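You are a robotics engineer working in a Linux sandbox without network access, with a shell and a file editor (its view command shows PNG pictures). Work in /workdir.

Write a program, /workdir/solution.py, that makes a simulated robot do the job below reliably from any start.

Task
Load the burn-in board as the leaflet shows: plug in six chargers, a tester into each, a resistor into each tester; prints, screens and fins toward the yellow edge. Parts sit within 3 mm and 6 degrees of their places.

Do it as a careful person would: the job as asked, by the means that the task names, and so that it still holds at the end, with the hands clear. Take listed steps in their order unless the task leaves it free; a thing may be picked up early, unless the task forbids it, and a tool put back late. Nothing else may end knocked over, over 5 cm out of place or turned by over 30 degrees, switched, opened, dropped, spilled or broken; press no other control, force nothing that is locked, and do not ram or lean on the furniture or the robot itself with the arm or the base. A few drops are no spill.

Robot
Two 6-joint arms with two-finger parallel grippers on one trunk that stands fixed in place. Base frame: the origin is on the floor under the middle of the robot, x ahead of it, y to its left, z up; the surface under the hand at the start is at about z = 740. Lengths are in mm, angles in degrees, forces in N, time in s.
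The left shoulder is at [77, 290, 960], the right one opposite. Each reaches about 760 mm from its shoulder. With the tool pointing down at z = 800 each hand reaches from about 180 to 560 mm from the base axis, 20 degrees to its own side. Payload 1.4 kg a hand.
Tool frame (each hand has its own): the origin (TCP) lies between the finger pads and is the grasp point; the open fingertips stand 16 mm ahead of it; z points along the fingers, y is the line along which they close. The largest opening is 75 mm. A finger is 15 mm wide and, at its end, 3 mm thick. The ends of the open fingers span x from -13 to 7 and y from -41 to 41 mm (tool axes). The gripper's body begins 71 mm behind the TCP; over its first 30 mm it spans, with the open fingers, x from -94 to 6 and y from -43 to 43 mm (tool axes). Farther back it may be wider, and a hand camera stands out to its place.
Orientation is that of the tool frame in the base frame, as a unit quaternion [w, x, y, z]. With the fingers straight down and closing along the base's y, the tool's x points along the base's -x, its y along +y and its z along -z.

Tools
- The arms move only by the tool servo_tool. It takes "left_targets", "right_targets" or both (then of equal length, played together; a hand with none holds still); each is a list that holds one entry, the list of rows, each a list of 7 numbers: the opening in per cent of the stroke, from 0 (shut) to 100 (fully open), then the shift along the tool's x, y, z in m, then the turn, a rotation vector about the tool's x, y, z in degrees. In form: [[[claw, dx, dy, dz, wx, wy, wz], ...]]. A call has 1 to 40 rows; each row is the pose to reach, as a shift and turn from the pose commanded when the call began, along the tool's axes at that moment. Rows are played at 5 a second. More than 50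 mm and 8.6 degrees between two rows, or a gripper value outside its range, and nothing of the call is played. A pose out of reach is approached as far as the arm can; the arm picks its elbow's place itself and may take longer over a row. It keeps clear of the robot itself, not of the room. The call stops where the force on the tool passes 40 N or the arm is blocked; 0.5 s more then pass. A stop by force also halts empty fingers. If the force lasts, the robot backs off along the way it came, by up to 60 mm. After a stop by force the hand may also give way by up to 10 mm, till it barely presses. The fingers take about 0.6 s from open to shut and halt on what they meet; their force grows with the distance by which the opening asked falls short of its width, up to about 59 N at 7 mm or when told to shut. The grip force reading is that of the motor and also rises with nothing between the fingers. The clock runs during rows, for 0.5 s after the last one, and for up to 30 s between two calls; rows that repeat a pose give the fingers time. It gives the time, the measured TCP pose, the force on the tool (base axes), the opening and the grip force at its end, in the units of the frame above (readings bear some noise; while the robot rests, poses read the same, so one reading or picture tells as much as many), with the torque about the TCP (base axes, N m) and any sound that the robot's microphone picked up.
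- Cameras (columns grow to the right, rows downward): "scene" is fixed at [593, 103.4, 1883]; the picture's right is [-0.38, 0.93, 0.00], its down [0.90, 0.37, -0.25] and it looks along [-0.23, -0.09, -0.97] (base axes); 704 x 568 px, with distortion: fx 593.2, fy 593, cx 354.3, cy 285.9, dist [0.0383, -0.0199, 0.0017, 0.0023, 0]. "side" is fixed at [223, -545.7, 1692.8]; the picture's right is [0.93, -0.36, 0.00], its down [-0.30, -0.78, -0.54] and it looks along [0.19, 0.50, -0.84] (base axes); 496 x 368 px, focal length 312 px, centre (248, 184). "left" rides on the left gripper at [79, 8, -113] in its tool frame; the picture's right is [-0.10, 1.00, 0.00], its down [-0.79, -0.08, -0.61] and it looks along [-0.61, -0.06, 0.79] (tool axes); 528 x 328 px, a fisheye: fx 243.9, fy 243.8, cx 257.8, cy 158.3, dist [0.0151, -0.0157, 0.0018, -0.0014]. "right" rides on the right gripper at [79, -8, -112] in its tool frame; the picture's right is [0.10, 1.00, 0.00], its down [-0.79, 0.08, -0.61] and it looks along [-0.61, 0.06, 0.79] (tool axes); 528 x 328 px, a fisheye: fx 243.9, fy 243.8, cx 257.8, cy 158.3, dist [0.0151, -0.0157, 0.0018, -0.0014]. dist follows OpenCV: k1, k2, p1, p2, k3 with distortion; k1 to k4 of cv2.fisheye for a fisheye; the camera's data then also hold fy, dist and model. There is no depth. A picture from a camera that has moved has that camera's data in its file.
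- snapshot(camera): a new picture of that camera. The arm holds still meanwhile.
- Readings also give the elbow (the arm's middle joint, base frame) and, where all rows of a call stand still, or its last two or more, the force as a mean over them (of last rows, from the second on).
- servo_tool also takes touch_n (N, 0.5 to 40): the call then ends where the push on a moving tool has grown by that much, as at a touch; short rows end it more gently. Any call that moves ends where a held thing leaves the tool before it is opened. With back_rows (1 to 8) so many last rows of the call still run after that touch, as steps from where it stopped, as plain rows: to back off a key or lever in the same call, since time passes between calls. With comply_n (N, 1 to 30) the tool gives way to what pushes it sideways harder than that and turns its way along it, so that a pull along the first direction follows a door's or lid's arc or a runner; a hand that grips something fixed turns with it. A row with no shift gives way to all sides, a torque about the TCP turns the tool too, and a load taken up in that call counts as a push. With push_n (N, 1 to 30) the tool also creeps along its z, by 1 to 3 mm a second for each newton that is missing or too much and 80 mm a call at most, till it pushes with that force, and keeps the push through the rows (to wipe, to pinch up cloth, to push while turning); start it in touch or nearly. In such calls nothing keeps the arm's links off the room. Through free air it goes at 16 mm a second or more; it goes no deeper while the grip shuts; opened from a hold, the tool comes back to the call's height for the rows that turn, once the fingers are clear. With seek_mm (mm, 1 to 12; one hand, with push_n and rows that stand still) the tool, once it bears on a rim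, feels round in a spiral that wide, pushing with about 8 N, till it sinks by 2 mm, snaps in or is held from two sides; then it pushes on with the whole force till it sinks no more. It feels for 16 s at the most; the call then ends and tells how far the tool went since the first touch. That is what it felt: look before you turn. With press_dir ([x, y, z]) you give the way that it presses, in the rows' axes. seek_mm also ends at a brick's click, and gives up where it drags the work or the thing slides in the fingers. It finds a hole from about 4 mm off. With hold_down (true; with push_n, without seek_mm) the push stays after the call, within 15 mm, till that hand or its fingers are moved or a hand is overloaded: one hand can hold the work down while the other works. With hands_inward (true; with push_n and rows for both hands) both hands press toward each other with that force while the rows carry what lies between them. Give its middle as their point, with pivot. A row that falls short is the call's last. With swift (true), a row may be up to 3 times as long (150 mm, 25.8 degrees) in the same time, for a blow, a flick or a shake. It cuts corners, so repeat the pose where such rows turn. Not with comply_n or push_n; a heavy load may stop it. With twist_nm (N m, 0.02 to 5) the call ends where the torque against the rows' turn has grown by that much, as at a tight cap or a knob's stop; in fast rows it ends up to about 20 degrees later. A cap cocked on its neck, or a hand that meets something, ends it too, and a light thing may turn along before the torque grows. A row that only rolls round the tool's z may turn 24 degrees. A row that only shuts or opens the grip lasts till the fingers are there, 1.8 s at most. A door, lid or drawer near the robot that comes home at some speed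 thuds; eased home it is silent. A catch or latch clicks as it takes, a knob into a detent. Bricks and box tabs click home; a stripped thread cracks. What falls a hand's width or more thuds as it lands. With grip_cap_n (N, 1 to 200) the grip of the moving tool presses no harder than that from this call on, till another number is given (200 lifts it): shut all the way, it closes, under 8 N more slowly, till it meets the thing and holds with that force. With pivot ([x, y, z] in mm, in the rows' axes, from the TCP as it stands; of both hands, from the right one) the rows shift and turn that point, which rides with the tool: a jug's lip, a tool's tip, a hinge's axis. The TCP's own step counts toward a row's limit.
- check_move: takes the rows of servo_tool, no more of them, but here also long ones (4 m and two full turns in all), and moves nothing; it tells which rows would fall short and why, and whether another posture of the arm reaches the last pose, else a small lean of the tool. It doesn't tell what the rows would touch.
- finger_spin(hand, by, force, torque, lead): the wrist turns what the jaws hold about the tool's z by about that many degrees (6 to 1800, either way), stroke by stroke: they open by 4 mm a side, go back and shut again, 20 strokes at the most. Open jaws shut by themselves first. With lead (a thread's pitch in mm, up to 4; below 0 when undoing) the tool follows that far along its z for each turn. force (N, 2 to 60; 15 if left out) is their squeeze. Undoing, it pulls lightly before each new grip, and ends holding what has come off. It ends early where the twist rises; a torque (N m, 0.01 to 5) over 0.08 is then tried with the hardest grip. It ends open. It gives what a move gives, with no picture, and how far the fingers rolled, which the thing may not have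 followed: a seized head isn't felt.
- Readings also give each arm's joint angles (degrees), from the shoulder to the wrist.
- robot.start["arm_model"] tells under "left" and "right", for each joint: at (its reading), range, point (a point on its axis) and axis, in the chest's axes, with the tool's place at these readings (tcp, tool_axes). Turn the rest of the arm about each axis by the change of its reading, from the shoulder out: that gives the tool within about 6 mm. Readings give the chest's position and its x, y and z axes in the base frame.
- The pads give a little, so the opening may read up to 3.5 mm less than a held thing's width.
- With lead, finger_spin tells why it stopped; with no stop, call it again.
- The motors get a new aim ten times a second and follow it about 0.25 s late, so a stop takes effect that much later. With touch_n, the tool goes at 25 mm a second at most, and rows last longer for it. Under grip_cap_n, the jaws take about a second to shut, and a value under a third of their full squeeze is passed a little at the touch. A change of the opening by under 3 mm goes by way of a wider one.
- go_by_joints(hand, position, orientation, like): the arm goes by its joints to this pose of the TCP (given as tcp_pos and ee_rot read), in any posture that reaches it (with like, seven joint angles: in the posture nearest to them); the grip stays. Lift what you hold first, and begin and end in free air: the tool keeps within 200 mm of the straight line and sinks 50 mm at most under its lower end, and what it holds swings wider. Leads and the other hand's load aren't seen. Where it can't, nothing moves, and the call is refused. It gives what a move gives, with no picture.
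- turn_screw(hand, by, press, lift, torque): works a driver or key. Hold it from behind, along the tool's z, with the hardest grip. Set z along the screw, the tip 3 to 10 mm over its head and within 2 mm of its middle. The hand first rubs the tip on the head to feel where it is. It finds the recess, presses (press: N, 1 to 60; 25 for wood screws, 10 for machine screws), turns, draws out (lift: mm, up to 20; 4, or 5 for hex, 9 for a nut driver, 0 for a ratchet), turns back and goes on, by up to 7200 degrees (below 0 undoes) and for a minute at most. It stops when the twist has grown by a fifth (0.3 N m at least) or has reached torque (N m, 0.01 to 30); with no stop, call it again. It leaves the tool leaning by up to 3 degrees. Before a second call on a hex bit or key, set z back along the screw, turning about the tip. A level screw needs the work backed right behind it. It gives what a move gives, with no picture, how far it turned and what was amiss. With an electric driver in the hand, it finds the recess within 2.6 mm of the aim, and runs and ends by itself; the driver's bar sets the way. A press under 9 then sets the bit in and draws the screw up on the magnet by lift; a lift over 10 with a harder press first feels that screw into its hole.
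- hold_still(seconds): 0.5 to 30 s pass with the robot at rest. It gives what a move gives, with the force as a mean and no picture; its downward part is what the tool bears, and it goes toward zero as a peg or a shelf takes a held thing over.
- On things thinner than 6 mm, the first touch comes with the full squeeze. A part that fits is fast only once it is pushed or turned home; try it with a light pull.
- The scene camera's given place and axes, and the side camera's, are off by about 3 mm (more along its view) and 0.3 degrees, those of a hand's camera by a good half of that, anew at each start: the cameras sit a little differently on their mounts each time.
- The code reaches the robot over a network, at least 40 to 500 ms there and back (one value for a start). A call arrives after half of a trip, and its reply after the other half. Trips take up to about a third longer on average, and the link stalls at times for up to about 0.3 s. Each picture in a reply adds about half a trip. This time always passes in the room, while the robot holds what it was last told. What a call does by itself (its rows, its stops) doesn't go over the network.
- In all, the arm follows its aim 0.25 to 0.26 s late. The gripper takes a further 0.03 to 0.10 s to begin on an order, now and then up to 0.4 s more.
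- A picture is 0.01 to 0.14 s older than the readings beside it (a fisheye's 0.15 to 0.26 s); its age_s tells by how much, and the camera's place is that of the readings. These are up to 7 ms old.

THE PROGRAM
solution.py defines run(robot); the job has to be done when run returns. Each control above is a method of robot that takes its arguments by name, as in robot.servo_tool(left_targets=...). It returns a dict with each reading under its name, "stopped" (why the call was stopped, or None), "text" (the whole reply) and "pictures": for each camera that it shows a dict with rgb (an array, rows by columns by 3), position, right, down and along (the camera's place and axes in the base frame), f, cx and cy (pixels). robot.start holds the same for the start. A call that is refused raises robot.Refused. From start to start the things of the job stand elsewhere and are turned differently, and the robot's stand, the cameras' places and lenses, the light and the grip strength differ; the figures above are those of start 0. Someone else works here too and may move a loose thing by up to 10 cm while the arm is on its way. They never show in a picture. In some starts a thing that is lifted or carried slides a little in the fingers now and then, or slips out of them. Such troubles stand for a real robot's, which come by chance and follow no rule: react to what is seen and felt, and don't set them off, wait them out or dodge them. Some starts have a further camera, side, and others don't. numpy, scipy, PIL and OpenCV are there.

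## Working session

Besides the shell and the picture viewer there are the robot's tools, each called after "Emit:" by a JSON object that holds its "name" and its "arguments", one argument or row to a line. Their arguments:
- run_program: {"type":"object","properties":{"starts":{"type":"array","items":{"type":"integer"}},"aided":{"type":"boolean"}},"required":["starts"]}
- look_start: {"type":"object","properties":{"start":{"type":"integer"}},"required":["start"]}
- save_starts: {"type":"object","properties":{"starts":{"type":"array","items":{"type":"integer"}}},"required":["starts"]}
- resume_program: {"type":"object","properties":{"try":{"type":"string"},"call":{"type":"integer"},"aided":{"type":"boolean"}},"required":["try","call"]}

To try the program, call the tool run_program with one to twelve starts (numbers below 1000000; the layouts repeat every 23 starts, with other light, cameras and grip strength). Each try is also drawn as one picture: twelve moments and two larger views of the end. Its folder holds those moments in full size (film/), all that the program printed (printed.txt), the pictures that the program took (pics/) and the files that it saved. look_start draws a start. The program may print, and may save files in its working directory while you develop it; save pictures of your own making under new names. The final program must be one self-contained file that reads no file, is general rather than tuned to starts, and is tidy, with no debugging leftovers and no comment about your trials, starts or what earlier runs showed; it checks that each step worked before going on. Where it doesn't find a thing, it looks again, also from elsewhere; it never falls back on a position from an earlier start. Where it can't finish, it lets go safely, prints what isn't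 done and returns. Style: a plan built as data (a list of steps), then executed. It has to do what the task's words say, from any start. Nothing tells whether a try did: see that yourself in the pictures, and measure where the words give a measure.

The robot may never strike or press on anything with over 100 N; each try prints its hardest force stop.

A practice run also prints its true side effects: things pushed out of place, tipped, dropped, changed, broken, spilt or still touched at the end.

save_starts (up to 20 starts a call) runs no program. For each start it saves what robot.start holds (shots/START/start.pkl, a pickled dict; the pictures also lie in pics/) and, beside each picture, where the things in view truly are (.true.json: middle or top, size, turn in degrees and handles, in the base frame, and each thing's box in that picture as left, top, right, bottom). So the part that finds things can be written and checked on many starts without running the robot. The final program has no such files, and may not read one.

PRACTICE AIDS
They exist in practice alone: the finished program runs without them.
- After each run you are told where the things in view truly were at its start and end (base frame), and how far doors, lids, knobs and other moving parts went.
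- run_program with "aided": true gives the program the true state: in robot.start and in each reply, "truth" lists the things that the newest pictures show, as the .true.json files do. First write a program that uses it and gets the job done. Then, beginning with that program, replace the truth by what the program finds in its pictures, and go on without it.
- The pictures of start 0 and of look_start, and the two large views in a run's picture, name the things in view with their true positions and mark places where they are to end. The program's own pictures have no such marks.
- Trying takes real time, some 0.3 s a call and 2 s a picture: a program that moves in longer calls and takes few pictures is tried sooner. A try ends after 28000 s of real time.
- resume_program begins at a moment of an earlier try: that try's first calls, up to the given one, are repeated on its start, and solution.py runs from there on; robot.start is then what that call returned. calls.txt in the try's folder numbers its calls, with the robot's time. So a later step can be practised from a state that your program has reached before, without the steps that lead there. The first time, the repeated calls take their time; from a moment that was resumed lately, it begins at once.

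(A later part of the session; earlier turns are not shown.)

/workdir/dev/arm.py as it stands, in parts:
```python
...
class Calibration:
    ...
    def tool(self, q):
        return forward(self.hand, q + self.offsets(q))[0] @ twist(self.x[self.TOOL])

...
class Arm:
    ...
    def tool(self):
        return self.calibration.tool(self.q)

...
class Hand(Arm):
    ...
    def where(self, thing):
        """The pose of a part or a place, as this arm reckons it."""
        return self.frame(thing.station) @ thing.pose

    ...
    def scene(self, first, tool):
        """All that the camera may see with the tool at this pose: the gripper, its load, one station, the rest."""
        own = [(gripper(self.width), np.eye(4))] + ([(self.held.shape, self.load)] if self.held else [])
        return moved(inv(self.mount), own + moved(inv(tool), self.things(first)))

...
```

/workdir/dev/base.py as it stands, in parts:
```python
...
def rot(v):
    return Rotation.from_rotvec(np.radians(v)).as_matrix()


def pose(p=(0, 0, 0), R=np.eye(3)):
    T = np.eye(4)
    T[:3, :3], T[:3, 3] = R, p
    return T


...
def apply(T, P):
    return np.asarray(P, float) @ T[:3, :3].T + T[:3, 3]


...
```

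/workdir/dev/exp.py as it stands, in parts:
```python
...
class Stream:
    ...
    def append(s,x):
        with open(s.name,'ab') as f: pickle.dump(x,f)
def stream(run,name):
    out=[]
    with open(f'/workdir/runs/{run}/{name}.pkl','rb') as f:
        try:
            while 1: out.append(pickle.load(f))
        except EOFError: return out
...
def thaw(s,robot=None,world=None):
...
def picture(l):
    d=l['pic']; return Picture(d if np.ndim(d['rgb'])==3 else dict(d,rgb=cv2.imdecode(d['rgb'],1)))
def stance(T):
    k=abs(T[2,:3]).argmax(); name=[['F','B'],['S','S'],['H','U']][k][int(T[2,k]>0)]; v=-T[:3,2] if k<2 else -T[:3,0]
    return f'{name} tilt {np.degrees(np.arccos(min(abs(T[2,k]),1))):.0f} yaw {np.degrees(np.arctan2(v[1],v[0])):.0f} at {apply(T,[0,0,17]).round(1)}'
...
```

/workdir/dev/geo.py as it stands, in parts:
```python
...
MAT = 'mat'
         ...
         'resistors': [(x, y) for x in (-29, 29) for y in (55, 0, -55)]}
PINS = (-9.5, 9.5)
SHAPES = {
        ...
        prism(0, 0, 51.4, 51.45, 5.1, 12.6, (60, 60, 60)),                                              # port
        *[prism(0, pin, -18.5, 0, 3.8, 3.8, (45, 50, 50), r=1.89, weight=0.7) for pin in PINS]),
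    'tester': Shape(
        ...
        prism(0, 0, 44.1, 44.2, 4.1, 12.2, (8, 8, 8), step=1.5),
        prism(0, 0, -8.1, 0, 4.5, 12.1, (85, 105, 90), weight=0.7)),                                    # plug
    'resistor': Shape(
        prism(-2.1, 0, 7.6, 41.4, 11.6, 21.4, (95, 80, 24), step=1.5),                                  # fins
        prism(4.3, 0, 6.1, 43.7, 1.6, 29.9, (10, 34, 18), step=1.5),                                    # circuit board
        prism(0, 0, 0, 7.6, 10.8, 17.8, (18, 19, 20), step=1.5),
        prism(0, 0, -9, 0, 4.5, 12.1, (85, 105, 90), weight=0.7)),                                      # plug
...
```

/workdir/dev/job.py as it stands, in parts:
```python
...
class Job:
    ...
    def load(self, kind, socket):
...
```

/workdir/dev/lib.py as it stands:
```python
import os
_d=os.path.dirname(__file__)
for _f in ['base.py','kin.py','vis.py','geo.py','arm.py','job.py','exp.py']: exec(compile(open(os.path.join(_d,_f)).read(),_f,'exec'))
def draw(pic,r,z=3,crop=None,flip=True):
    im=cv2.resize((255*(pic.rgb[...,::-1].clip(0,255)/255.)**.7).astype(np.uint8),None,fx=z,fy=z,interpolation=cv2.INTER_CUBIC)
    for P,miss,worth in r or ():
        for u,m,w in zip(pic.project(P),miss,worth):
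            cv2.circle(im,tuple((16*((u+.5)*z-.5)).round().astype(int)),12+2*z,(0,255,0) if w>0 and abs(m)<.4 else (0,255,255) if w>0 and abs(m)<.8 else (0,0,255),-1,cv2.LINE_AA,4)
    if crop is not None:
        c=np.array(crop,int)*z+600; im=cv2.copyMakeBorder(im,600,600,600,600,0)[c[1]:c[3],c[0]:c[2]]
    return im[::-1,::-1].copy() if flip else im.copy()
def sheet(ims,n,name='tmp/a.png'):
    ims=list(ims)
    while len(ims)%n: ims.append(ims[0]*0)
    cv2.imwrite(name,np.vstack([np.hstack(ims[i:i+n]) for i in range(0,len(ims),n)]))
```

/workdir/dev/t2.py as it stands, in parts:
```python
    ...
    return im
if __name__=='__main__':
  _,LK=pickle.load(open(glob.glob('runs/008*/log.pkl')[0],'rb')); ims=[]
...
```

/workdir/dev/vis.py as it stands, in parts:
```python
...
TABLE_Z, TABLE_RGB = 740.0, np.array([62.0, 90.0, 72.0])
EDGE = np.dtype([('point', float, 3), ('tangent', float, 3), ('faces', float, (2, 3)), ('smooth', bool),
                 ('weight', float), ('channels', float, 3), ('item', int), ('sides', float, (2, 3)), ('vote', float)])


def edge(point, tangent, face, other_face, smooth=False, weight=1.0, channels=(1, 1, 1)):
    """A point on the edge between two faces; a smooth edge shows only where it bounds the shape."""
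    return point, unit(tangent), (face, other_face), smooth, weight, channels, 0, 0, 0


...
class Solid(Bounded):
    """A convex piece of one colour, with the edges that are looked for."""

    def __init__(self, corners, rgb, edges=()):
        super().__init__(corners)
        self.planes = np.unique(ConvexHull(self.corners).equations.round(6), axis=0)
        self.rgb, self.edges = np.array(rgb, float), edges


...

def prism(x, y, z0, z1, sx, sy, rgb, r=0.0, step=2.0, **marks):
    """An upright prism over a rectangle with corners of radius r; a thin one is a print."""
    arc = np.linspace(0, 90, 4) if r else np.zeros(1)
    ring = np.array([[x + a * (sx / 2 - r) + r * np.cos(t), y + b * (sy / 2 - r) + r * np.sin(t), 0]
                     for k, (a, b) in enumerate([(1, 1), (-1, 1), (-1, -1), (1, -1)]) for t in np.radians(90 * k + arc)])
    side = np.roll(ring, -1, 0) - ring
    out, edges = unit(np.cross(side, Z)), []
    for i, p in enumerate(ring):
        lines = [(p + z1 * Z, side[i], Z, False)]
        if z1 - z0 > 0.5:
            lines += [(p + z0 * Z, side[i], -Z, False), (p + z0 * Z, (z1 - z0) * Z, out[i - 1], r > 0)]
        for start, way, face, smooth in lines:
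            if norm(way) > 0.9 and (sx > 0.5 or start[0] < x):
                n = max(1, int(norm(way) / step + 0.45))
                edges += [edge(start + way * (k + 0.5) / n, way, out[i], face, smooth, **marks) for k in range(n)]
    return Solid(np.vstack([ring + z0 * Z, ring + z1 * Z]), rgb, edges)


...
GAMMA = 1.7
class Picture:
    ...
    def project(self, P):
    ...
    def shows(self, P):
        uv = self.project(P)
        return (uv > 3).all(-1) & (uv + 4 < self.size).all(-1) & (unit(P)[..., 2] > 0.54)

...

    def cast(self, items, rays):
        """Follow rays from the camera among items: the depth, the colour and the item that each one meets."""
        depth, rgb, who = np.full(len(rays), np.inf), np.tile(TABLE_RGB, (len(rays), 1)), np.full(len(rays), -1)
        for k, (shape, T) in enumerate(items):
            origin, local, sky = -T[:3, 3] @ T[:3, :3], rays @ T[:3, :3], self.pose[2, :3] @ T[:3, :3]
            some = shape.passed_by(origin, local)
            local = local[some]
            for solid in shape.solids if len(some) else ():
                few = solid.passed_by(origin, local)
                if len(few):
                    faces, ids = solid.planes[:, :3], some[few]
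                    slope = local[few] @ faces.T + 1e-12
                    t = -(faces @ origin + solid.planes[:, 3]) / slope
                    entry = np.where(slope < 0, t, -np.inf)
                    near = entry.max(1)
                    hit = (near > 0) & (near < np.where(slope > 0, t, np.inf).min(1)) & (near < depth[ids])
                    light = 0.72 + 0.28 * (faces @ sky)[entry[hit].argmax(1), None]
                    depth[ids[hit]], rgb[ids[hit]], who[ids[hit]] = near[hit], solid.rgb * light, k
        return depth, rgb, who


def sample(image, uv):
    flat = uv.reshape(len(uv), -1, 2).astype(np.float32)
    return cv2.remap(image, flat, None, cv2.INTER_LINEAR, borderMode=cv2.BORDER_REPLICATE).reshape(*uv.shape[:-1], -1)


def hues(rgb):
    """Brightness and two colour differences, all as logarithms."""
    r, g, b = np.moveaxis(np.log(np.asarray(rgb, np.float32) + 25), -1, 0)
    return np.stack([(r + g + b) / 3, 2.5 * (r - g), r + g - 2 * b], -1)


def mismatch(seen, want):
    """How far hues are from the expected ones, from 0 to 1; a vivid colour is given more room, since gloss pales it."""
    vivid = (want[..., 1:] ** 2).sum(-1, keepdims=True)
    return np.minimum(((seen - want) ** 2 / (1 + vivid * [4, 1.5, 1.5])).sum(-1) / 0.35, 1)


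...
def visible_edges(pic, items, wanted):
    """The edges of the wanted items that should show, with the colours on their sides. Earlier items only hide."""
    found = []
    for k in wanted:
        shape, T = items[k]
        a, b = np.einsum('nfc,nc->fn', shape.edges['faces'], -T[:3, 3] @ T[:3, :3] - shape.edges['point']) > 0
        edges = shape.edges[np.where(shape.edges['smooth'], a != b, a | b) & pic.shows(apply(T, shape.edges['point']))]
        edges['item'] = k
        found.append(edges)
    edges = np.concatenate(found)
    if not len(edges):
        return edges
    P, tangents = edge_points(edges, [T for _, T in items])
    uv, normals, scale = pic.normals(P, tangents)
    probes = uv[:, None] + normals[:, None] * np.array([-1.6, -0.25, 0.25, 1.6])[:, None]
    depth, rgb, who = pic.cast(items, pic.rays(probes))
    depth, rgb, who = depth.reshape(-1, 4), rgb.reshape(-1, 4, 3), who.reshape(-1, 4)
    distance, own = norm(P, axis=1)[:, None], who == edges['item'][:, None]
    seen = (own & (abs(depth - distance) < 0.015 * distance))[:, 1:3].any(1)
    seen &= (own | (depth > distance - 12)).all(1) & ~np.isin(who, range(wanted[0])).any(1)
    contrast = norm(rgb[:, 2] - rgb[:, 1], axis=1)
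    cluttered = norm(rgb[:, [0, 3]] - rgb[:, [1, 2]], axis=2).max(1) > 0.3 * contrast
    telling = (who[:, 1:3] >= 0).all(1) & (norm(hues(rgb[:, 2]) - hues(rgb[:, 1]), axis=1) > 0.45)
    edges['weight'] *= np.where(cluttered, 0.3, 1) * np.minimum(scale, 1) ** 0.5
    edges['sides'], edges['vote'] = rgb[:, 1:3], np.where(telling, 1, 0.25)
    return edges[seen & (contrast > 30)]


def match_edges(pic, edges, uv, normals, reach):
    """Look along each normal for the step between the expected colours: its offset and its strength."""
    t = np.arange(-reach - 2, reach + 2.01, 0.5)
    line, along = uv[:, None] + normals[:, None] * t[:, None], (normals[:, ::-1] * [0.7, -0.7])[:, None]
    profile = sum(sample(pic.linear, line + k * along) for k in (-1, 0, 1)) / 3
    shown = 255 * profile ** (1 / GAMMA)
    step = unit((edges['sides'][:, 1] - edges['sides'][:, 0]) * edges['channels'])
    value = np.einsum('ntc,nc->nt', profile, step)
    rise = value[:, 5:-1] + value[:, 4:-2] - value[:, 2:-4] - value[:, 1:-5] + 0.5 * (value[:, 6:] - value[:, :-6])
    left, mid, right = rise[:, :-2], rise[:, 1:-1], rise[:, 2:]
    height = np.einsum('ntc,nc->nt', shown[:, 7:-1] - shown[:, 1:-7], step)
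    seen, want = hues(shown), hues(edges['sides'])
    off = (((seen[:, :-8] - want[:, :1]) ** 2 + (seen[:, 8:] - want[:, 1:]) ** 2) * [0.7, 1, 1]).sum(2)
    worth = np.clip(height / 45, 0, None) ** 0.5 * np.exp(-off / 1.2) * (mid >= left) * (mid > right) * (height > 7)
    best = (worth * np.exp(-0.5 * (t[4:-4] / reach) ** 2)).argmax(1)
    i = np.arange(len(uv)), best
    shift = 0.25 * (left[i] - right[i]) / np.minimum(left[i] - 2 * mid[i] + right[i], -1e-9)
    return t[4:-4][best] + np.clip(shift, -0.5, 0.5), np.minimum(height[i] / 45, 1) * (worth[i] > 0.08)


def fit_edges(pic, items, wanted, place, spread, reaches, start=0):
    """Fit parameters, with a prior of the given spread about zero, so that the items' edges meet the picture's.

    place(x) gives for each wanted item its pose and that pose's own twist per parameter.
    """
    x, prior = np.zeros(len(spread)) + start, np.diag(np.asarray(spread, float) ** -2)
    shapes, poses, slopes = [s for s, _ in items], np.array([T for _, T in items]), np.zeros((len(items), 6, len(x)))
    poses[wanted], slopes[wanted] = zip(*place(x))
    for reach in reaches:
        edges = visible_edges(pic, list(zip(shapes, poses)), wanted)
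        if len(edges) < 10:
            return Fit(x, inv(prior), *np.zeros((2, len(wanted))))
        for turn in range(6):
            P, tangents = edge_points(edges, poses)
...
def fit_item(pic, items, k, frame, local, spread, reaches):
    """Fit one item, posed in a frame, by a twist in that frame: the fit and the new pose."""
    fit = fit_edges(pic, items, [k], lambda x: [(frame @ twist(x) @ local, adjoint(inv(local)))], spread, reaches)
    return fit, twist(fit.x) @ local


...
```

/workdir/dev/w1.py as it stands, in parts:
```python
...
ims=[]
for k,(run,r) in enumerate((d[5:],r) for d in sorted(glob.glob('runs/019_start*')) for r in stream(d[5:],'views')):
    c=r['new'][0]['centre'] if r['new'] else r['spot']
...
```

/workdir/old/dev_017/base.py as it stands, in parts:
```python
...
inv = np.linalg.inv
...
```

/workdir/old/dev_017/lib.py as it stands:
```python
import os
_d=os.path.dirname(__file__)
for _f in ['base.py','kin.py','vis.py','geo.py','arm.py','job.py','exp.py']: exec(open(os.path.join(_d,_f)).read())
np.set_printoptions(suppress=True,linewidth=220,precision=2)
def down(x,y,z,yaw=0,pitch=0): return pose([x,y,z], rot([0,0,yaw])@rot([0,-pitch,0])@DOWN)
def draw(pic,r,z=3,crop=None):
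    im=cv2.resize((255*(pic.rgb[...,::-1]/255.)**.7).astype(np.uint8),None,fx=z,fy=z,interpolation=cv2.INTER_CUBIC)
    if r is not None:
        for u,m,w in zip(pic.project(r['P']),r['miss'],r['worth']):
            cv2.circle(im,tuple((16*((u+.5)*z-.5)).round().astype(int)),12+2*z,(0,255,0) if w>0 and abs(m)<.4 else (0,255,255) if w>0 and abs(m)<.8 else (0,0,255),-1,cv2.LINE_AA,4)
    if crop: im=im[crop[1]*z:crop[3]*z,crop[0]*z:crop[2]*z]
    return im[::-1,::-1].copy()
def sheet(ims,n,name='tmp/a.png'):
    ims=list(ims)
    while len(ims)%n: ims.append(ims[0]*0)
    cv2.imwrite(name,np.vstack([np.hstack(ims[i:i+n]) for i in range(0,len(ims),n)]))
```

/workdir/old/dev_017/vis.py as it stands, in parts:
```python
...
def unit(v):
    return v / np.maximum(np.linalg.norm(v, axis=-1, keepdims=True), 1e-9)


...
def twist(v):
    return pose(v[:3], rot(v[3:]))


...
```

View /workdir/tmp/a.png

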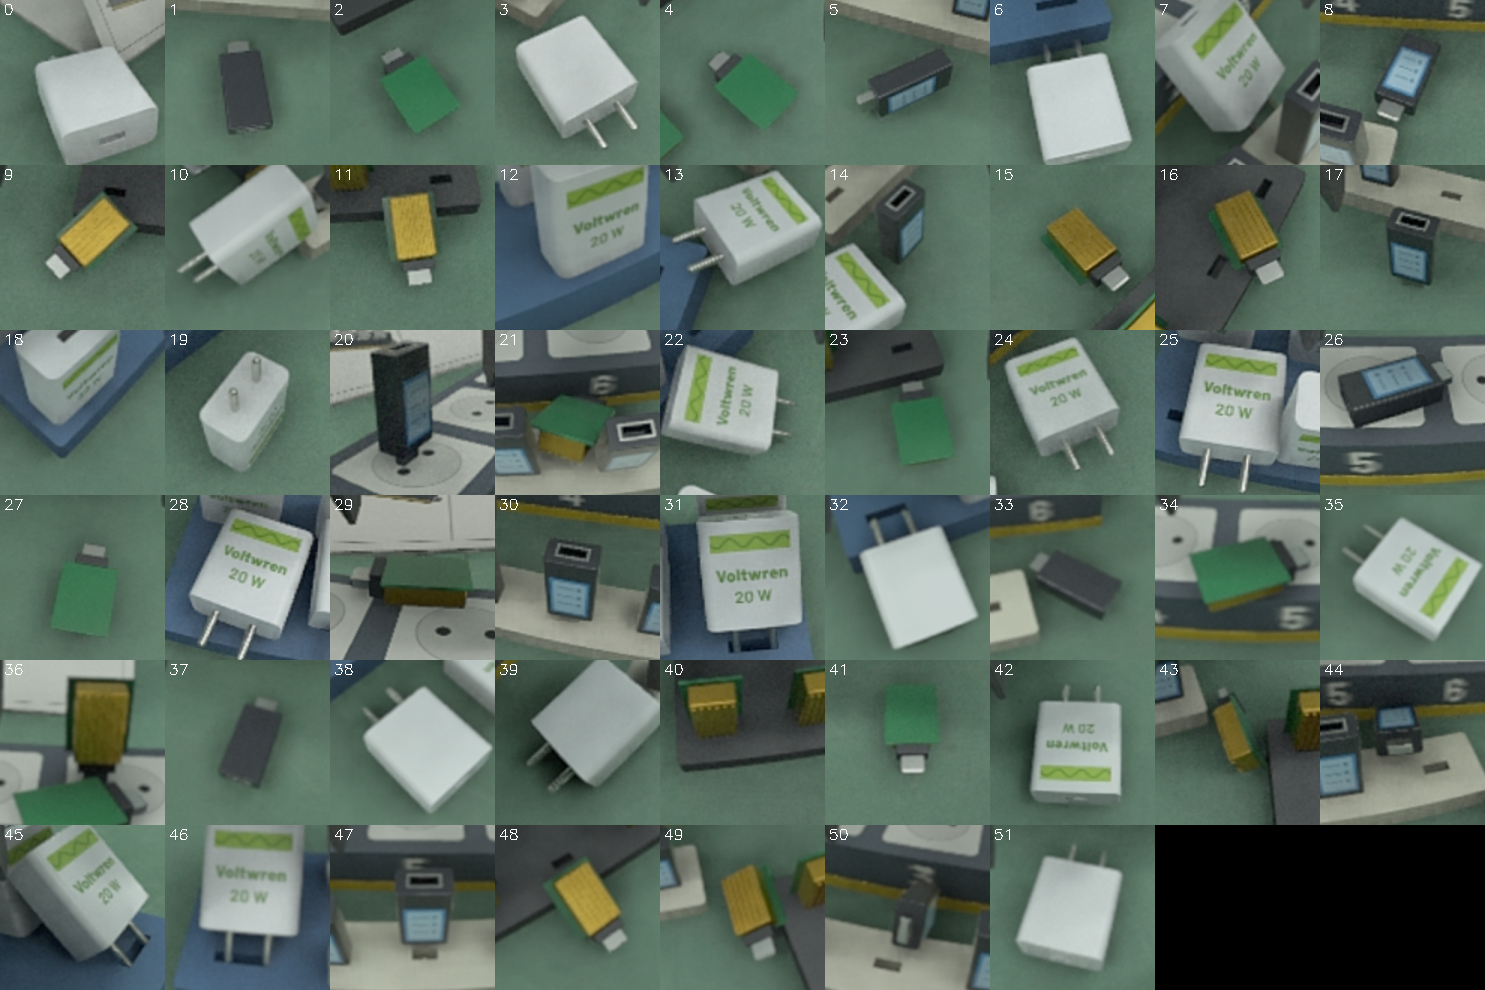

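```bash
cd /workdir && python3 - <<'E'
p='/workdir/dev/vis.py'; s=open(p).read()
s=s.replace('''    """A convex piece of one colour, with the edges that are looked for."""

    def __init__(self, corners, rgb, edges=()):''','''    """A convex piece with the edges that are looked for. It has one colour, and maybe another where it mirrors the light."""

    def __init__(self, corners, rgb, edges=(), gloss=None):''')
s=s.replace("self.rgb, self.edges = np.array(rgb, float), edges","self.rgb, self.edges, self.gloss = np.array(rgb, float), edges, gloss")
s=s.replace("rgb, r=0.0, step=2.0, **marks):","rgb, r=0.0, step=2.0, gloss=None, **marks):").replace("ring + z1 * Z]), rgb, edges)","ring + z1 * Z]), rgb, edges, gloss)")
s=s.replace('''                    light = 0.72 + 0.28 * (faces @ sky)[entry[hit].argmax(1), None]
                    depth[ids[hit]], rgb[ids[hit]], who[ids[hit]] = near[hit], solid.rgb * light, k
''','''                    ids, face = ids[hit], entry[hit].argmax(1)
                    upward = faces[face] @ sky
                    depth[ids], rgb[ids], who[ids] = near[hit], np.outer(0.72 + 0.28 * upward, solid.rgb), k
                    if solid.gloss:
                        rgb[ids[local[few[hit]] @ sky - 2 * slope[hit, face] * upward > 0.3]] = solid.gloss
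''')
s=s.replace('''with a prior of the given spread about zero, so that the items' edges meet the picture's.
''','''with a prior of the given spread or covariance about zero, so that edges meet the picture's.
''').replace("np.zeros(len(spread)) + start, np.diag(np.asarray(spread, float) ** -2)","np.zeros(len(spread)) + start, inv(np.diag(spread) ** 2 if np.ndim(spread) == 1 else spread)")
s+='''

class PoseSearch:
    """Finds the pose in which a loose shape best explains what some pictures show around a spot, beyond their items."""

    TURNS = Rotation.create_group('O').as_matrix()    # those that take a box's faces to each other

    def __init__(self, views, shape, middle, spot):
        self.views, self.shape, self.middle, self.spot = views, shape, middle, spot
        self.rng, self.windows, self.evidence = np.random.default_rng(0), [], 0
        self.points = spot + np.array(list(product(range(-27, 28, 3), range(-27, 28, 3), range(-14, 60, 3))))
        for pic, items in views:
            centre = apply(inv(pic.pose), spot + 15 * Z)
            step = 2.2 * pic.lens[0, 0] / norm(centre)
            corner = pic.project(centre) - 36 * step
            uv = corner + step * np.stack(np.meshgrid(range(73), range(73)), -1)
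            rays, seen = pic.rays(uv), hues(sample(cv2.blur(pic.rgb, (3, 3)), uv)).reshape(-1, 3)
            depth, rgb, _ = pic.cast(items, rays)
            odd = mismatch(seen, hues(rgb)) * pic.shows(rays)
            self.windows.append((pic, rays, seen, np.where(pic.shows(rays), depth, 0), odd))
            blurred = cv2.GaussianBlur(odd.reshape(73, 73).astype(np.float32), (0, 0), shape.radius / 7)
            self.evidence += np.log(0.05 + sample(blurred, (pic.project(apply(inv(pic.pose), self.points)) - corner) / step))

    def gain(self, T):
        """The area, in square mm per picture, that is better explained with the shape at this pose."""
        total = 0
        for pic, rays, seen, behind, odd in self.windows:
            depth, rgb, _ = pic.cast([(self.shape, inv(pic.pose) @ T)], rays)
            shown = depth < behind
            total += (odd[shown] - mismatch(seen[shown], hues(rgb[shown]))).sum() * 2.2 ** 2 / len(self.windows)
        return total - 3 * max(TABLE_Z - 2 - apply(T, self.shape.corners)[:, 2].min(), 0) ** 2

    def about_middle(self, T, change):
        return T @ pose(self.middle) @ change @ pose(-self.middle)

    def climb(self, T, size, tries):
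        best = self.gain(T)
        for step in np.geomspace(size, size / 3, tries):
            other = self.about_middle(T, twist(self.rng.normal(size=6) * np.repeat([step, 3 * step], 3)))
            best, T = max((best, T), (self.gain(other), other), key=lambda found: found[0])
        return T

    def sharpen(self, T):
        """Fit the edges in one picture after the other; also tell the share of them that was met."""
        frame, cov, shares = T @ pose(self.middle), np.diag(np.repeat([4, 10], 3)) ** 2, []
        local = pose(-self.middle)
        for pic, items in self.views * 2:
            fit, local = fit_item(pic, [items[0], (self.shape, T), *items[1:]], 1, inv(pic.pose) @ frame, local, cov, (4, 2))
            cov = fit.cov + np.diag(np.repeat([1, 1.5], 3)) ** 2
            shares.append(fit.share)
        return frame @ local, np.mean(shares[len(self.views):])

    def run(self):
        """The best pose, its gain, and the share of its edges that show."""
        centre = self.points[self.evidence.argmax()]
        poses = [pose(centre, rot(yaw * Z) @ R) @ pose(-self.middle) for yaw in (0, 30, 60) for R in self.TURNS]
        for _ in range(2):
            for size, tries, kept in ((5, 20, 12), (3, 60, 6)):
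                poses = sorted((self.climb(T, size, tries) for T in poses), key=self.gain)[-kept:]
            found = [(T, self.gain(T), share) for T, share in map(self.sharpen, poses)]
            best = max(found, key=lambda found: found[1] * (1 + found[2]))
            poses = [self.about_middle(best[0], pose(R=R)) for R in self.TURNS]
        return best
'''
open(p,'w').write(s)
p='/workdir/dev/geo.py'; s=open(p).read()
s=s.replace("r=1.89, weight=0.7)","r=1.89, **METAL)").replace("(85, 105, 90), weight=0.7)),  ","(85, 105, 90), **METAL)),     ").replace("PINS = (-9.5, 9.5)","PINS, METAL = (-9.5, 9.5), dict(weight=0.7, gloss=(135, 135, 132))")
s=s.replace("(10, 34, 18), step=1.5),                    ","(10, 34, 18), step=1.5, gloss=(30, 80, 45)),")
open(p,'w').write(s)
E
cat > dev/w2.py <<'E'
from lib import *
import sys,glob
R=[(d[5:],r) for d in sorted(glob.glob('runs/019_start*')) for r in stream(d[5:],'views')]
def views(r):
    out=[]
    for v in r['views']:
        a=thaw(v['state']); pic=picture(v); pic.pose=a.tool@a.mount; out.append((pic,a.scene(MAT,a.tool)))
    return a,out
def one(k):
    r=R[k][1]; a,V=views(r); p=a.world.parts[r['part']]; t=time.process_time()
    T,g,sh=PoseSearch(V,p.shape,p.middle,r['spot']).run()
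    n=r['new'][0] if r['new'] else None
    e=n and (apply(T,[0,0,16.3 if p.kind=='charger' else 17.5])-n['centre']).round(0)
    print(k,p.kind[0],'%.0f %.2f'%(g,sh),stance(T).split(' at')[0],e,n and round(np.degrees(np.arccos(T[2,2]))-n['tilt']),'%.0fs'%(time.process_time()-t),flush=True)
    return T
if __name__=='__main__':
    from multiprocessing import Pool
    ks=[int(a) for a in sys.argv[1:]] or range(len(R))
    Ts=Pool(2).map(one,ks,1)
    if len(ks)==len(R): pickle.dump(Ts,open('tmp/Ts.pkl','wb'))
    ims=[]
    for k,T in zip(ks,Ts):
        r=R[k][1]; a,V=views(r); p=a.world.parts[r['part']]; pic,items=V[0]
        u=pic.project(apply(inv(pic.pose)@T,[0,0,17])); uv=u+np.stack(np.meshgrid(*[np.arange(50,-50,-1.1)]*2),-1)
        m=pic.cast(items+[(p.shape,inv(pic.pose)@T)],pic.rays(uv))[1].reshape(91,91,3)
        im=(255*(np.hstack([sample(pic.rgb,uv),m])[...,::-1].clip(0,255)/255)**.7).astype(np.uint8).copy(); cv2.putText(im,str(k),(3,14),0,.5,(0,0,255)); ims.append(im)
    sheet(ims,8)
E
export OMP_NUM_THREADS=1 OPENBLAS_NUM_THREADS=1; python3 dev/w2.py | sort -n | sed 's/  */ /g'
```

```text
0 c 1490 0.88 B tilt 1 yaw -14 [-7. 5. -1.] 1 7s
1 t 487 0.57 B tilt 3 yaw 11 [-3. 1. 1.] -3 5s
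2 r 724 0.39 B tilt 14 yaw 11 [-5. 1. 6.] -14 5s
3 c 1792 0.69 B tilt 1 yaw 152 [-7. 2. -0.] -1 6s
4 r 771 0.44 B tilt 11 yaw 12 [-6. -0. 6.] -11 4s
5 t 316 0.87 S tilt 1 yaw 135 [-4. 0. 0.] 0 4s
6 c 1860 0.71 B tilt 0 yaw -16 [-12. 5. -0.] 0 5s
7 c 1395 0.95 U tilt 39 yaw 180 [ 4. -2. -0.] -1 6s
8 t 381 0.94 F tilt 1 yaw 162 [ 2. -3. -1.] 1 6s
9 r 596 0.62 F tilt 23 yaw 115 [ 3. -3. -3.] 0 4s
10 c 1258 0.86 S tilt 20 yaw 80 [ 3. -2. 1.] 0 6s
11 r 623 0.68 F tilt 22 yaw 160 [ 4. -3. -3.] -1 4s
12 c 1605 0.98 U tilt 0 yaw -177 None None 6s
13 c 914 0.83 F tilt 11 yaw 75 [ 5. -5. 1.] -1 5s
14 t 190 0.41 B tilt 39 yaw -122 [ 16. -10. 8.] 124 4s
15 r 648 0.58 F tilt 1 yaw -165 [-4. -7. -2.] -2 4s
16 r 761 0.65 F tilt 0 yaw 164 [-2. -8. -2.] -2 4s
17 t 172 0.88 U tilt 1 yaw 178 [-3. -7. 1.] 1 5s
18 c 1789 0.98 U tilt 0 yaw -154 None None 7s
19 c 646 0.80 H tilt 0 yaw -151 [ 1. -1. 1.] 0 6s
20 t 542 0.78 U tilt 0 yaw -179 [2. 1. 2.] 0 5s
21 r 590 0.37 B tilt 30 yaw -34 [-6. -2. 4.] 4 4s
22 c 1548 0.86 F tilt 26 yaw -130 [2. 1. 1.] 0 5s
23 r 745 0.42 B tilt 12 yaw -20 [-11. -3. 4.] -12 5s
24 c 831 0.82 F tilt 1 yaw 156 [ 2. 1. -0.] -1 6s
25 c 1894 0.86 F tilt 1 yaw 149 [-8. 3. 0.] -1 6s
26 t 872 0.86 F tilt 2 yaw -70 None None 5s
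27 r 767 0.46 B tilt 15 yaw -33 [-9. 1. 6.] -14 5s
28 c 2191 0.84 F tilt 1 yaw 137 [-9. 3. 1.] -1 6s
29 r -0 0.07 F tilt 25 yaw -154 [ 5. -34. 37.] 25 5s
30 t 504 0.83 U tilt 2 yaw 176 [-9. 0. -1.] 0 5s
31 c 1769 0.81 U tilt 44 yaw 145 [-8. 2. 2.] 0 7s
32 c 1830 0.79 B tilt 14 yaw -179 [-19. -3. -3.] -28 7s
33 t 422 0.53 B tilt 2 yaw 49 None None 4s
34 r 959 0.66 B tilt 0 yaw -70 [ 0. -9. 0.] 0 4s
35 c 1247 0.84 F tilt 0 yaw 3 [ 3. -3. 1.] 0 5s
36 r 1003 0.67 B tilt 0 yaw -70 [-31. -1. -21.] 90 5s
37 t 381 0.55 B tilt 3 yaw -4 [-0. -6. 1.] -3 4s
38 c 1685 0.58 B tilt 1 yaw 1 [-1. -3. 2.] 1 8s
39 c 918 0.60 B tilt 18 yaw -105 [ -7. -23. 6.] 37 5s
40 t 63 0.11 S tilt 42 yaw 99 None None 6s
41 r 721 0.67 B tilt 8 yaw -175 [ 7. -3. -1.] -8 4s
42 c 1093 0.84 F tilt 2 yaw -29 [-1. -5. 1.] 0 8s
43 r 441 0.64 S tilt 20 yaw 7 [ 8. -4. 1.] 0 5s
44 t 588 0.97 U tilt 1 yaw -171 None None 6s
45 c 732 0.79 U tilt 45 yaw -151 [-1. -6. 1.] 1 7s
46 c 948 0.77 F tilt 45 yaw 161 [ 8. -2. 2.] 0 7s
47 t 424 0.91 U tilt 2 yaw -180 [-6. -5. -0.] 2 6s
48 r 668 0.63 F tilt 25 yaw -171 [-6. -6. -1.] -1 4s
49 r 734 0.66 F tilt 32 yaw -177 [-5. -6. -2.] -1 4s
50 t 309 0.51 S tilt 31 yaw 178 [-3. -6. 0.] -1 5s
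51 c 1645 0.61 B tilt 0 yaw -36 [ 3. -4. 2.] 0 7s
```

View /workdir/tmp/a.png

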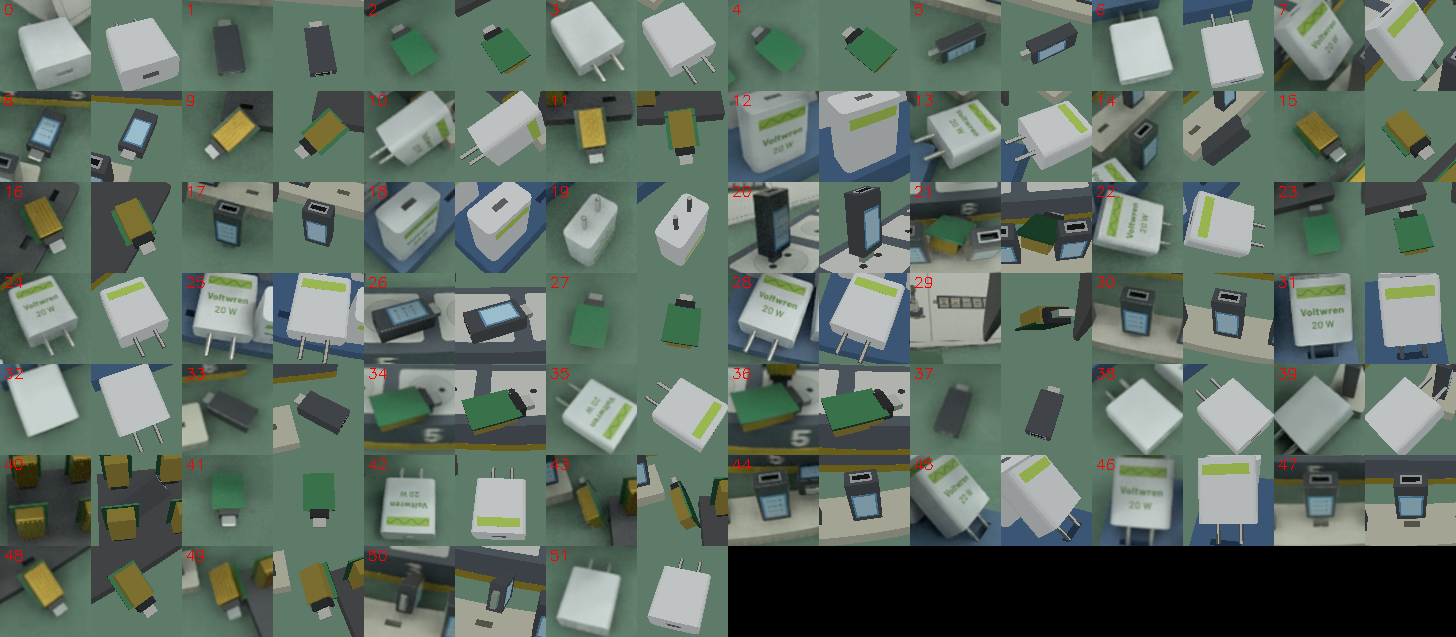

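```bash
cd /workdir && cat > dev/w3.py <<'E'
from w2 import *
Ts=pickle.load(open('tmp/Ts.pkl','rb')); ims=[]
for k in map(int,sys.argv[1:]):
    r=R[k][1]; a,V=views(r); p=a.world.parts[r['part']]; T=Ts[k]
    for pic,items in V:
        f,_=fit_item(pic,[items[0],(p.shape,T),*items[1:]],1,inv(pic.pose)@T,np.eye(4),[1,1,1,1,1,1],(2,1.5))
        u=pic.project(apply(inv(pic.pose)@T,[0,0,17])).astype(int)
        im=draw(pic,[DEV['edges']],3,np.r_[u-58,u+58]); cv2.putText(im,'%d %.2f'%(k,f.share),(3,14),0,.5,(255,255,255)); ims.append(im)
sheet(ims,4)
E
python3 dev/w3.py 2 27 15 48 32 39
```

```text
(no output)
```

View /workdir/tmp/a.png

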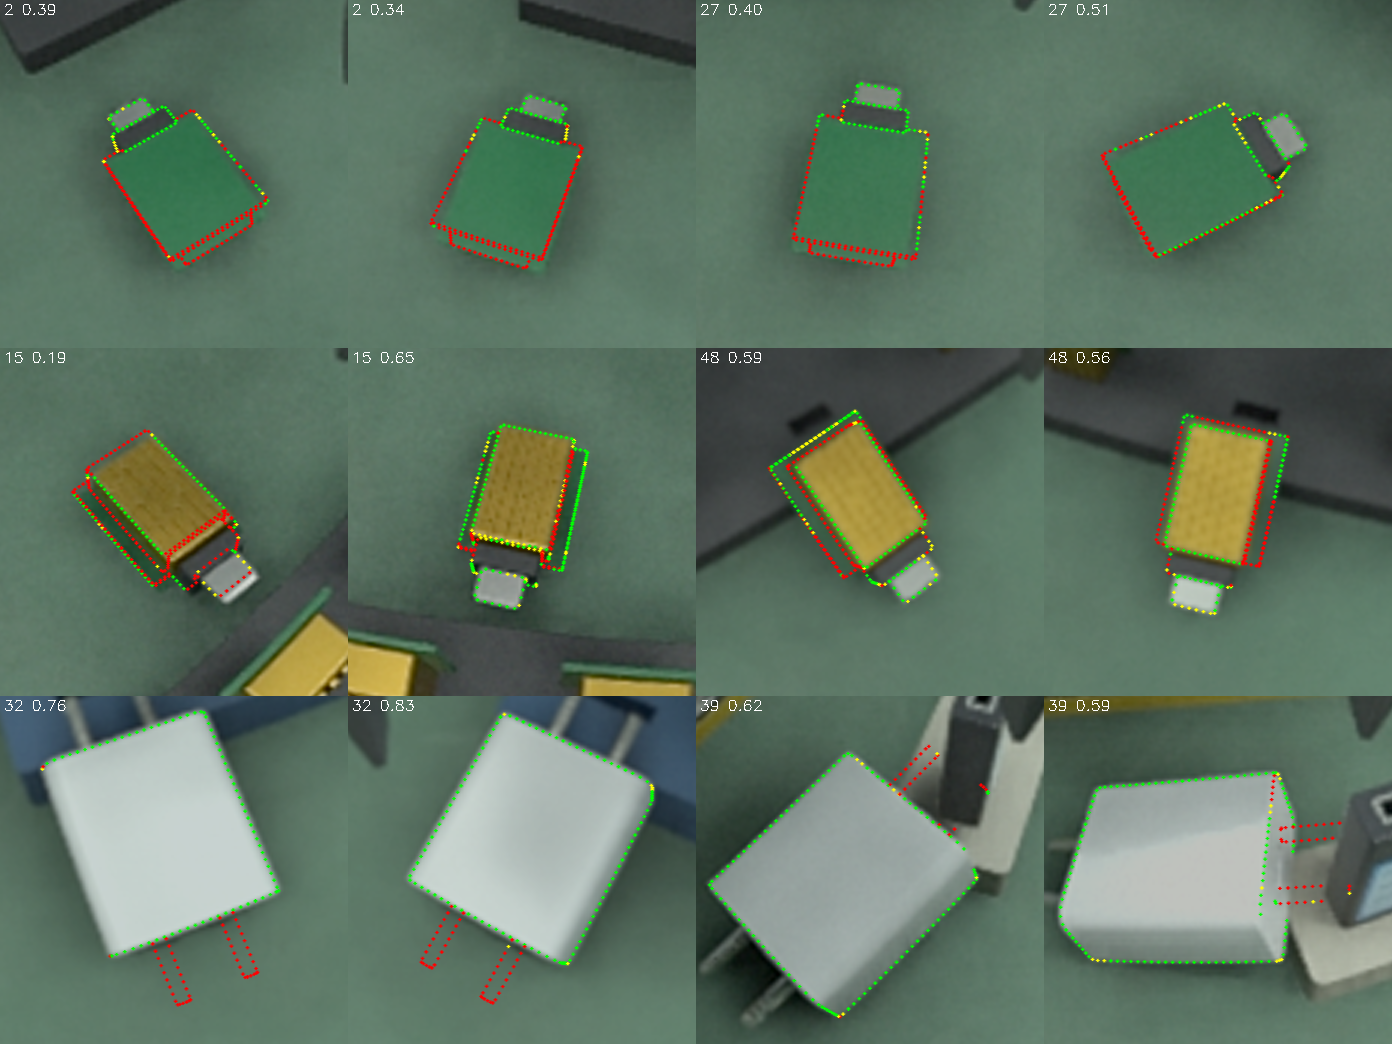

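```bash
cd /workdir && python3 - <<'E'
p='/workdir/dev/vis.py'; s=open(p).read()
s=s.replace('''It has one colour, and maybe another where it mirrors the light."""''','''It may have another colour when it lies in the light."""''')
s=s.replace("gloss=None","lit=None").replace("self.rgb, self.edges, self.gloss = np.array(rgb, float), edges, gloss","self.rgb, self.lit, self.edges = rgb, lit or rgb, edges").replace("rgb, edges, gloss)","rgb, edges, lit)")
s=s.replace('''                    ids, face = ids[hit], entry[hit].argmax(1)
                    upward = faces[face] @ sky
                    depth[ids], rgb[ids], who[ids] = near[hit], np.outer(0.72 + 0.28 * upward, solid.rgb), k
                    if solid.gloss:
                        rgb[ids[local[few[hit]] @ sky - 2 * slope[hit, face] * upward > 0.3]] = solid.gloss
''','''                    light = 0.72 + 0.28 * faces[entry[hit].argmax(1)] @ sky
                    depth[ids[hit]], who[ids[hit]] = near[hit], k
                    rgb[ids[hit]] = np.outer(light, solid.lit if self.lies(T) else solid.rgb)
''')
s=s.replace('''    def cast(self, items, rays):''','''    def lies(self, T):
        return abs(self.pose[2] @ T[:, 2]) < 0.75

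    def cast(self, items, rays):''')
s=s.replace('''    edges['sides'], edges['vote'] = rgb[:, 1:3], np.where(telling, 1, 0.25)
''','''    edges['sides'], edges['vote'] = rgb[:, 1:3], np.where(telling, 1, 0.25)
    step, grey = (rgb[:, 2] - rgb[:, 1]) * edges['channels'], unit(rgb[:, 2] + rgb[:, 1])
    shadowed = np.array([pic.lies(T) for _, T in items])[edges['item']]    # there, brightness tells less than hue
    edges['step'] = unit(step - grey * (0.8 * shadowed * (step * grey).sum(1))[:, None])
''')
s=s.replace('''    shown = 255 * profile ** (1 / GAMMA)
    step = unit((edges['sides'][:, 1] - edges['sides'][:, 0]) * edges['channels'])
''','''    shown, step = 255 * profile ** (1 / GAMMA), edges['step']
''')
s=s.replace('''                 ('weight', float), ('channels', float, 3), ('item', int), ('sides', float, (2, 3)), ('vote', float)])''','''                 ('weight', float), ('channels', float, 3),
                 ('item', int), ('sides', float, (2, 3)), ('step', float, 3), ('vote', float)])''').replace("channels, 0, 0, 0","channels, 0, 0, 0, 0")
s=s.replace("np.where(pic.shows(rays), depth, 0)","np.where(pic.shows(rays), depth + 4, 0)")
a=s.index("        for _ in range(2):\n            for size, tries, kept")
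s=s[:a]+'''        for stages in (self.STAGES, self.STAGES, [(1, 0, 8)]):
            for size, tries, kept in stages:
                poses = sorted((self.climb(T, size, tries) for T in poses), key=self.gain)[-kept:]
            found = [(T, self.gain(T), share) for T, share in map(self.sharpen, poses)]
            best = max(found, key=lambda found: found[1] * (1 + found[2]))
            poses = [self.about_middle(best[0], pose(R=R)) for R in self.TURNS]
        return best
'''
s=s.replace('''take a box's faces to each other
''','''take a box's faces to each other
    STAGES = [(5, 20, 12), (3, 60, 6)]                # the size and number of random steps, and the poses kept after them
''')
open(p,'w').write(s)
p='/workdir/dev/geo.py'; s=open(p).read()
s=s.replace("gloss=(135, 135, 132)","lit=(130, 130, 127)").replace("gloss=(30, 80, 45)),","lit=(30, 80, 45)),  ").replace("(95, 80, 24), step=1.5),                    ","(95, 80, 24), step=1.5, lit=(120, 95, 28)), ").replace("(18, 19, 20), step=1.5),","(18, 19, 20), step=1.5, lit=(34, 35, 37)),")
open(p,'w').write(s)
E
export OMP_NUM_THREADS=1 OPENBLAS_NUM_THREADS=1; python3 dev/w2.py | sort -n | sed 's/  */ /g; s/ yaw [-0-9]*//; s/ tilt//; s/\[.* \(-*[0-9]*\)\.\]/z\1/; s/ [0-9]*s$//' | paste - - - | column -t -s$'\t'
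```

```text
bash: column: command not found
```

```bash
cd /workdir && cat > dev/w2.sh <<'E'
export OMP_NUM_THREADS=1 OPENBLAS_NUM_THREADS=1; python3 dev/w2.py $* | sort -n | sed 's/  */ /g; s/ yaw [-0-9]*//; s/ tilt//; s/\[.* \(-*[0-9]*\)\.\]/z\1/; s/ [0-9]*s$//' | paste -d'|' - - - -
E
sh dev/w2.sh;  python3 dev/w3.py 2 27 15 48 1 37
```

```text
0 c 1492 0.92 B 1 z-1 1|1 t 490 0.54 B 4 z0 -4|2 r 783 0.55 B 13 z3 -13|3 c 1836 0.78 B 1 z-0 -1
4 r 790 0.54 B 13 z3 -12|5 t 290 0.52 S 0 z-1 0|6 c 1846 0.63 B 1 z0 1|7 c 1395 0.95 U 39 z-0 -1
8 t 386 0.84 F 1 z-2 1|9 r 652 0.60 F 19 z-3 4|10 c 1263 0.91 S 20 z1 0|11 r 670 0.69 F 19 z-3 2
12 c 1605 0.98 U 0 None None|13 c 898 0.83 F 11 z1 -1|14 t 123 0.41 S 39 z20 89|15 r 664 0.61 F 0 z-2 -2
16 r 785 0.59 F 0 z-3 -2|17 t 173 0.88 U 1 z1 1|18 c 1789 0.98 U 0 None None|19 c 628 0.85 H 0 z1 0
20 t 542 0.78 U 0 z2 0|21 r 543 0.65 B 33 z2 0|22 c 1543 0.87 F 27 z0 -2|23 r 774 0.58 B 11 z2 -11
24 c 841 0.93 F 1 z-0 -1|25 c 1903 0.88 F 1 z-0 -1|26 t 862 0.71 F 1 None None|27 r 809 0.56 B 14 z7 -14
28 c 2190 0.86 F 2 z1 -1|29 r 6 0.00 F 21 z34 20|30 t 504 0.83 U 2 z-1 0|31 c 1733 0.81 U 44 z2 0
32 c 1958 0.88 B 13 z2 -1|33 t 421 0.52 B 1 None None|34 r 963 0.83 B 1 z0 0|35 c 1235 0.88 F 0 z1 0
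36 r 1017 0.78 B 2 z-20 90|37 t 398 0.64 B 2 z-1 -1|38 c 1676 0.67 B 1 z2 1|39 c 908 0.79 B 18 z0 1
40 t 63 0.10 S 43 None None|41 r 775 0.63 B 6 z-1 -6|42 c 1098 0.87 F 1 z1 0|43 r 401 0.81 S 18 z0 0
44 t 587 0.97 U 1 None None|45 c 725 0.83 U 44 z1 0|46 c 931 0.83 F 45 z2 0|47 t 424 0.91 U 2 z-0 2
48 r 724 0.48 F 23 z-2 2|49 r 693 0.79 F 32 z-2 -1|50 t 226 0.42 S 17 z3 -15|51 c 1639 0.72 B 1 z1 -1
```

View /workdir/tmp/a.png

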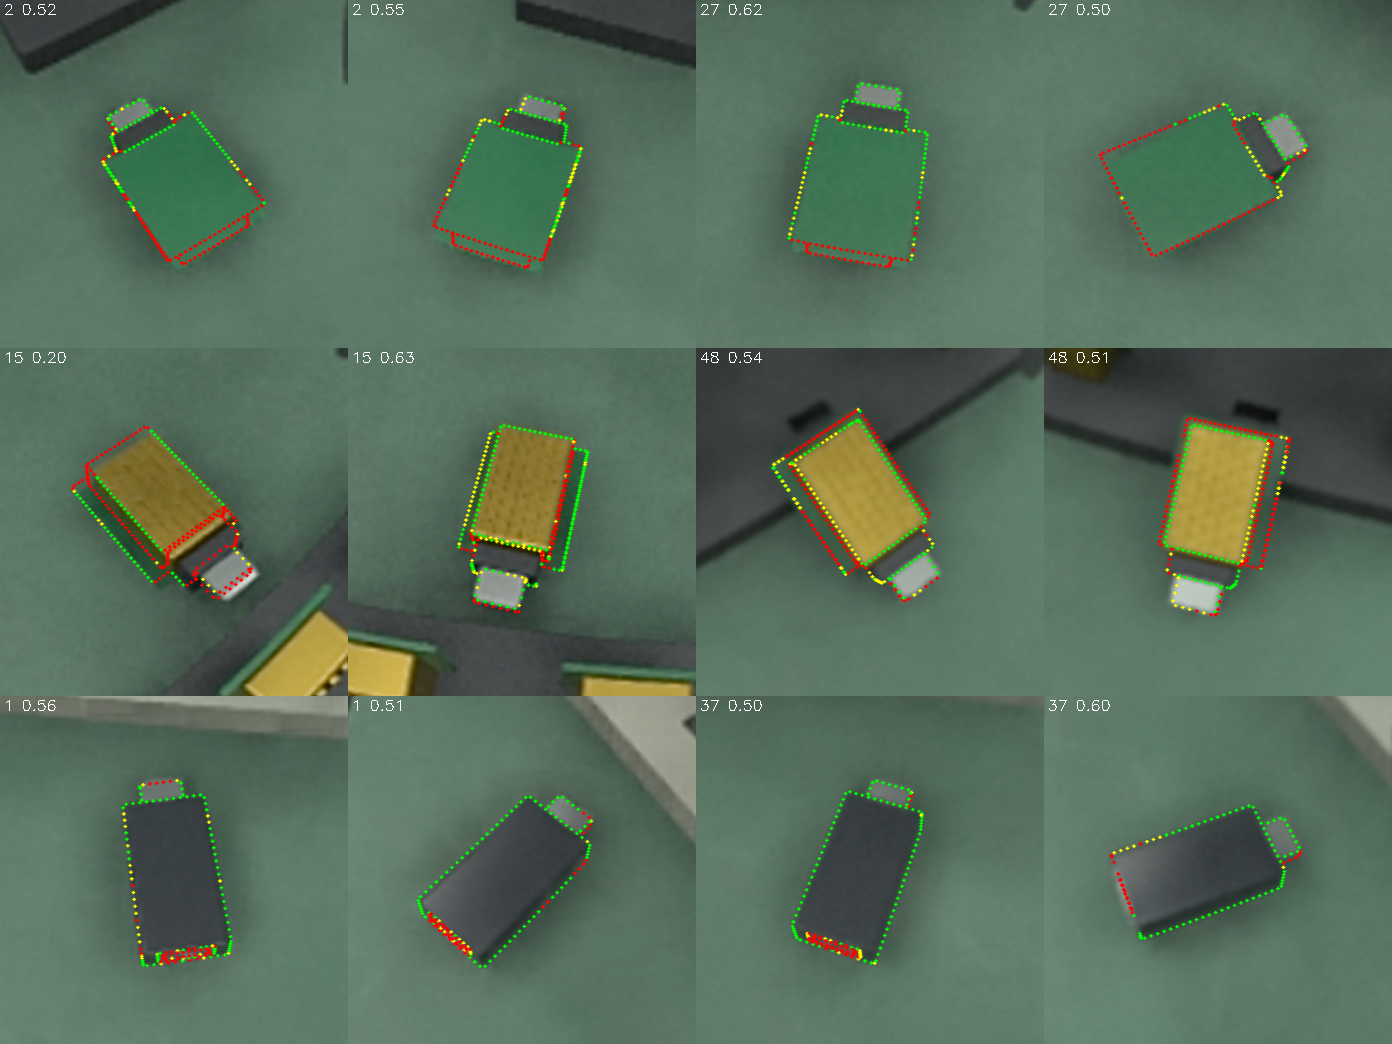

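```bash
cd /workdir && cat > dev/w4.py <<'E'
from w2 import *
ims=[]
for k in map(int,sys.argv[1:]):
    r=R[k][1]; a,V=views(r)
    for pic,items in V:
        T=pickle.load(open('tmp/Ts.pkl','rb'))[k]
        c=np.array(r['new'][0]['centre'])+[-8,0,0] if k==29 else apply(T,[0,0,17])
        u=pic.project(apply(inv(pic.pose),c)).astype(int)
        ims.append(draw(pic,None,4,np.r_[u-[58,45],u+[58,45]]))
sheet(ims,3)
E
python3 dev/w4.py 43 29 34
```

```text
(no output)
```

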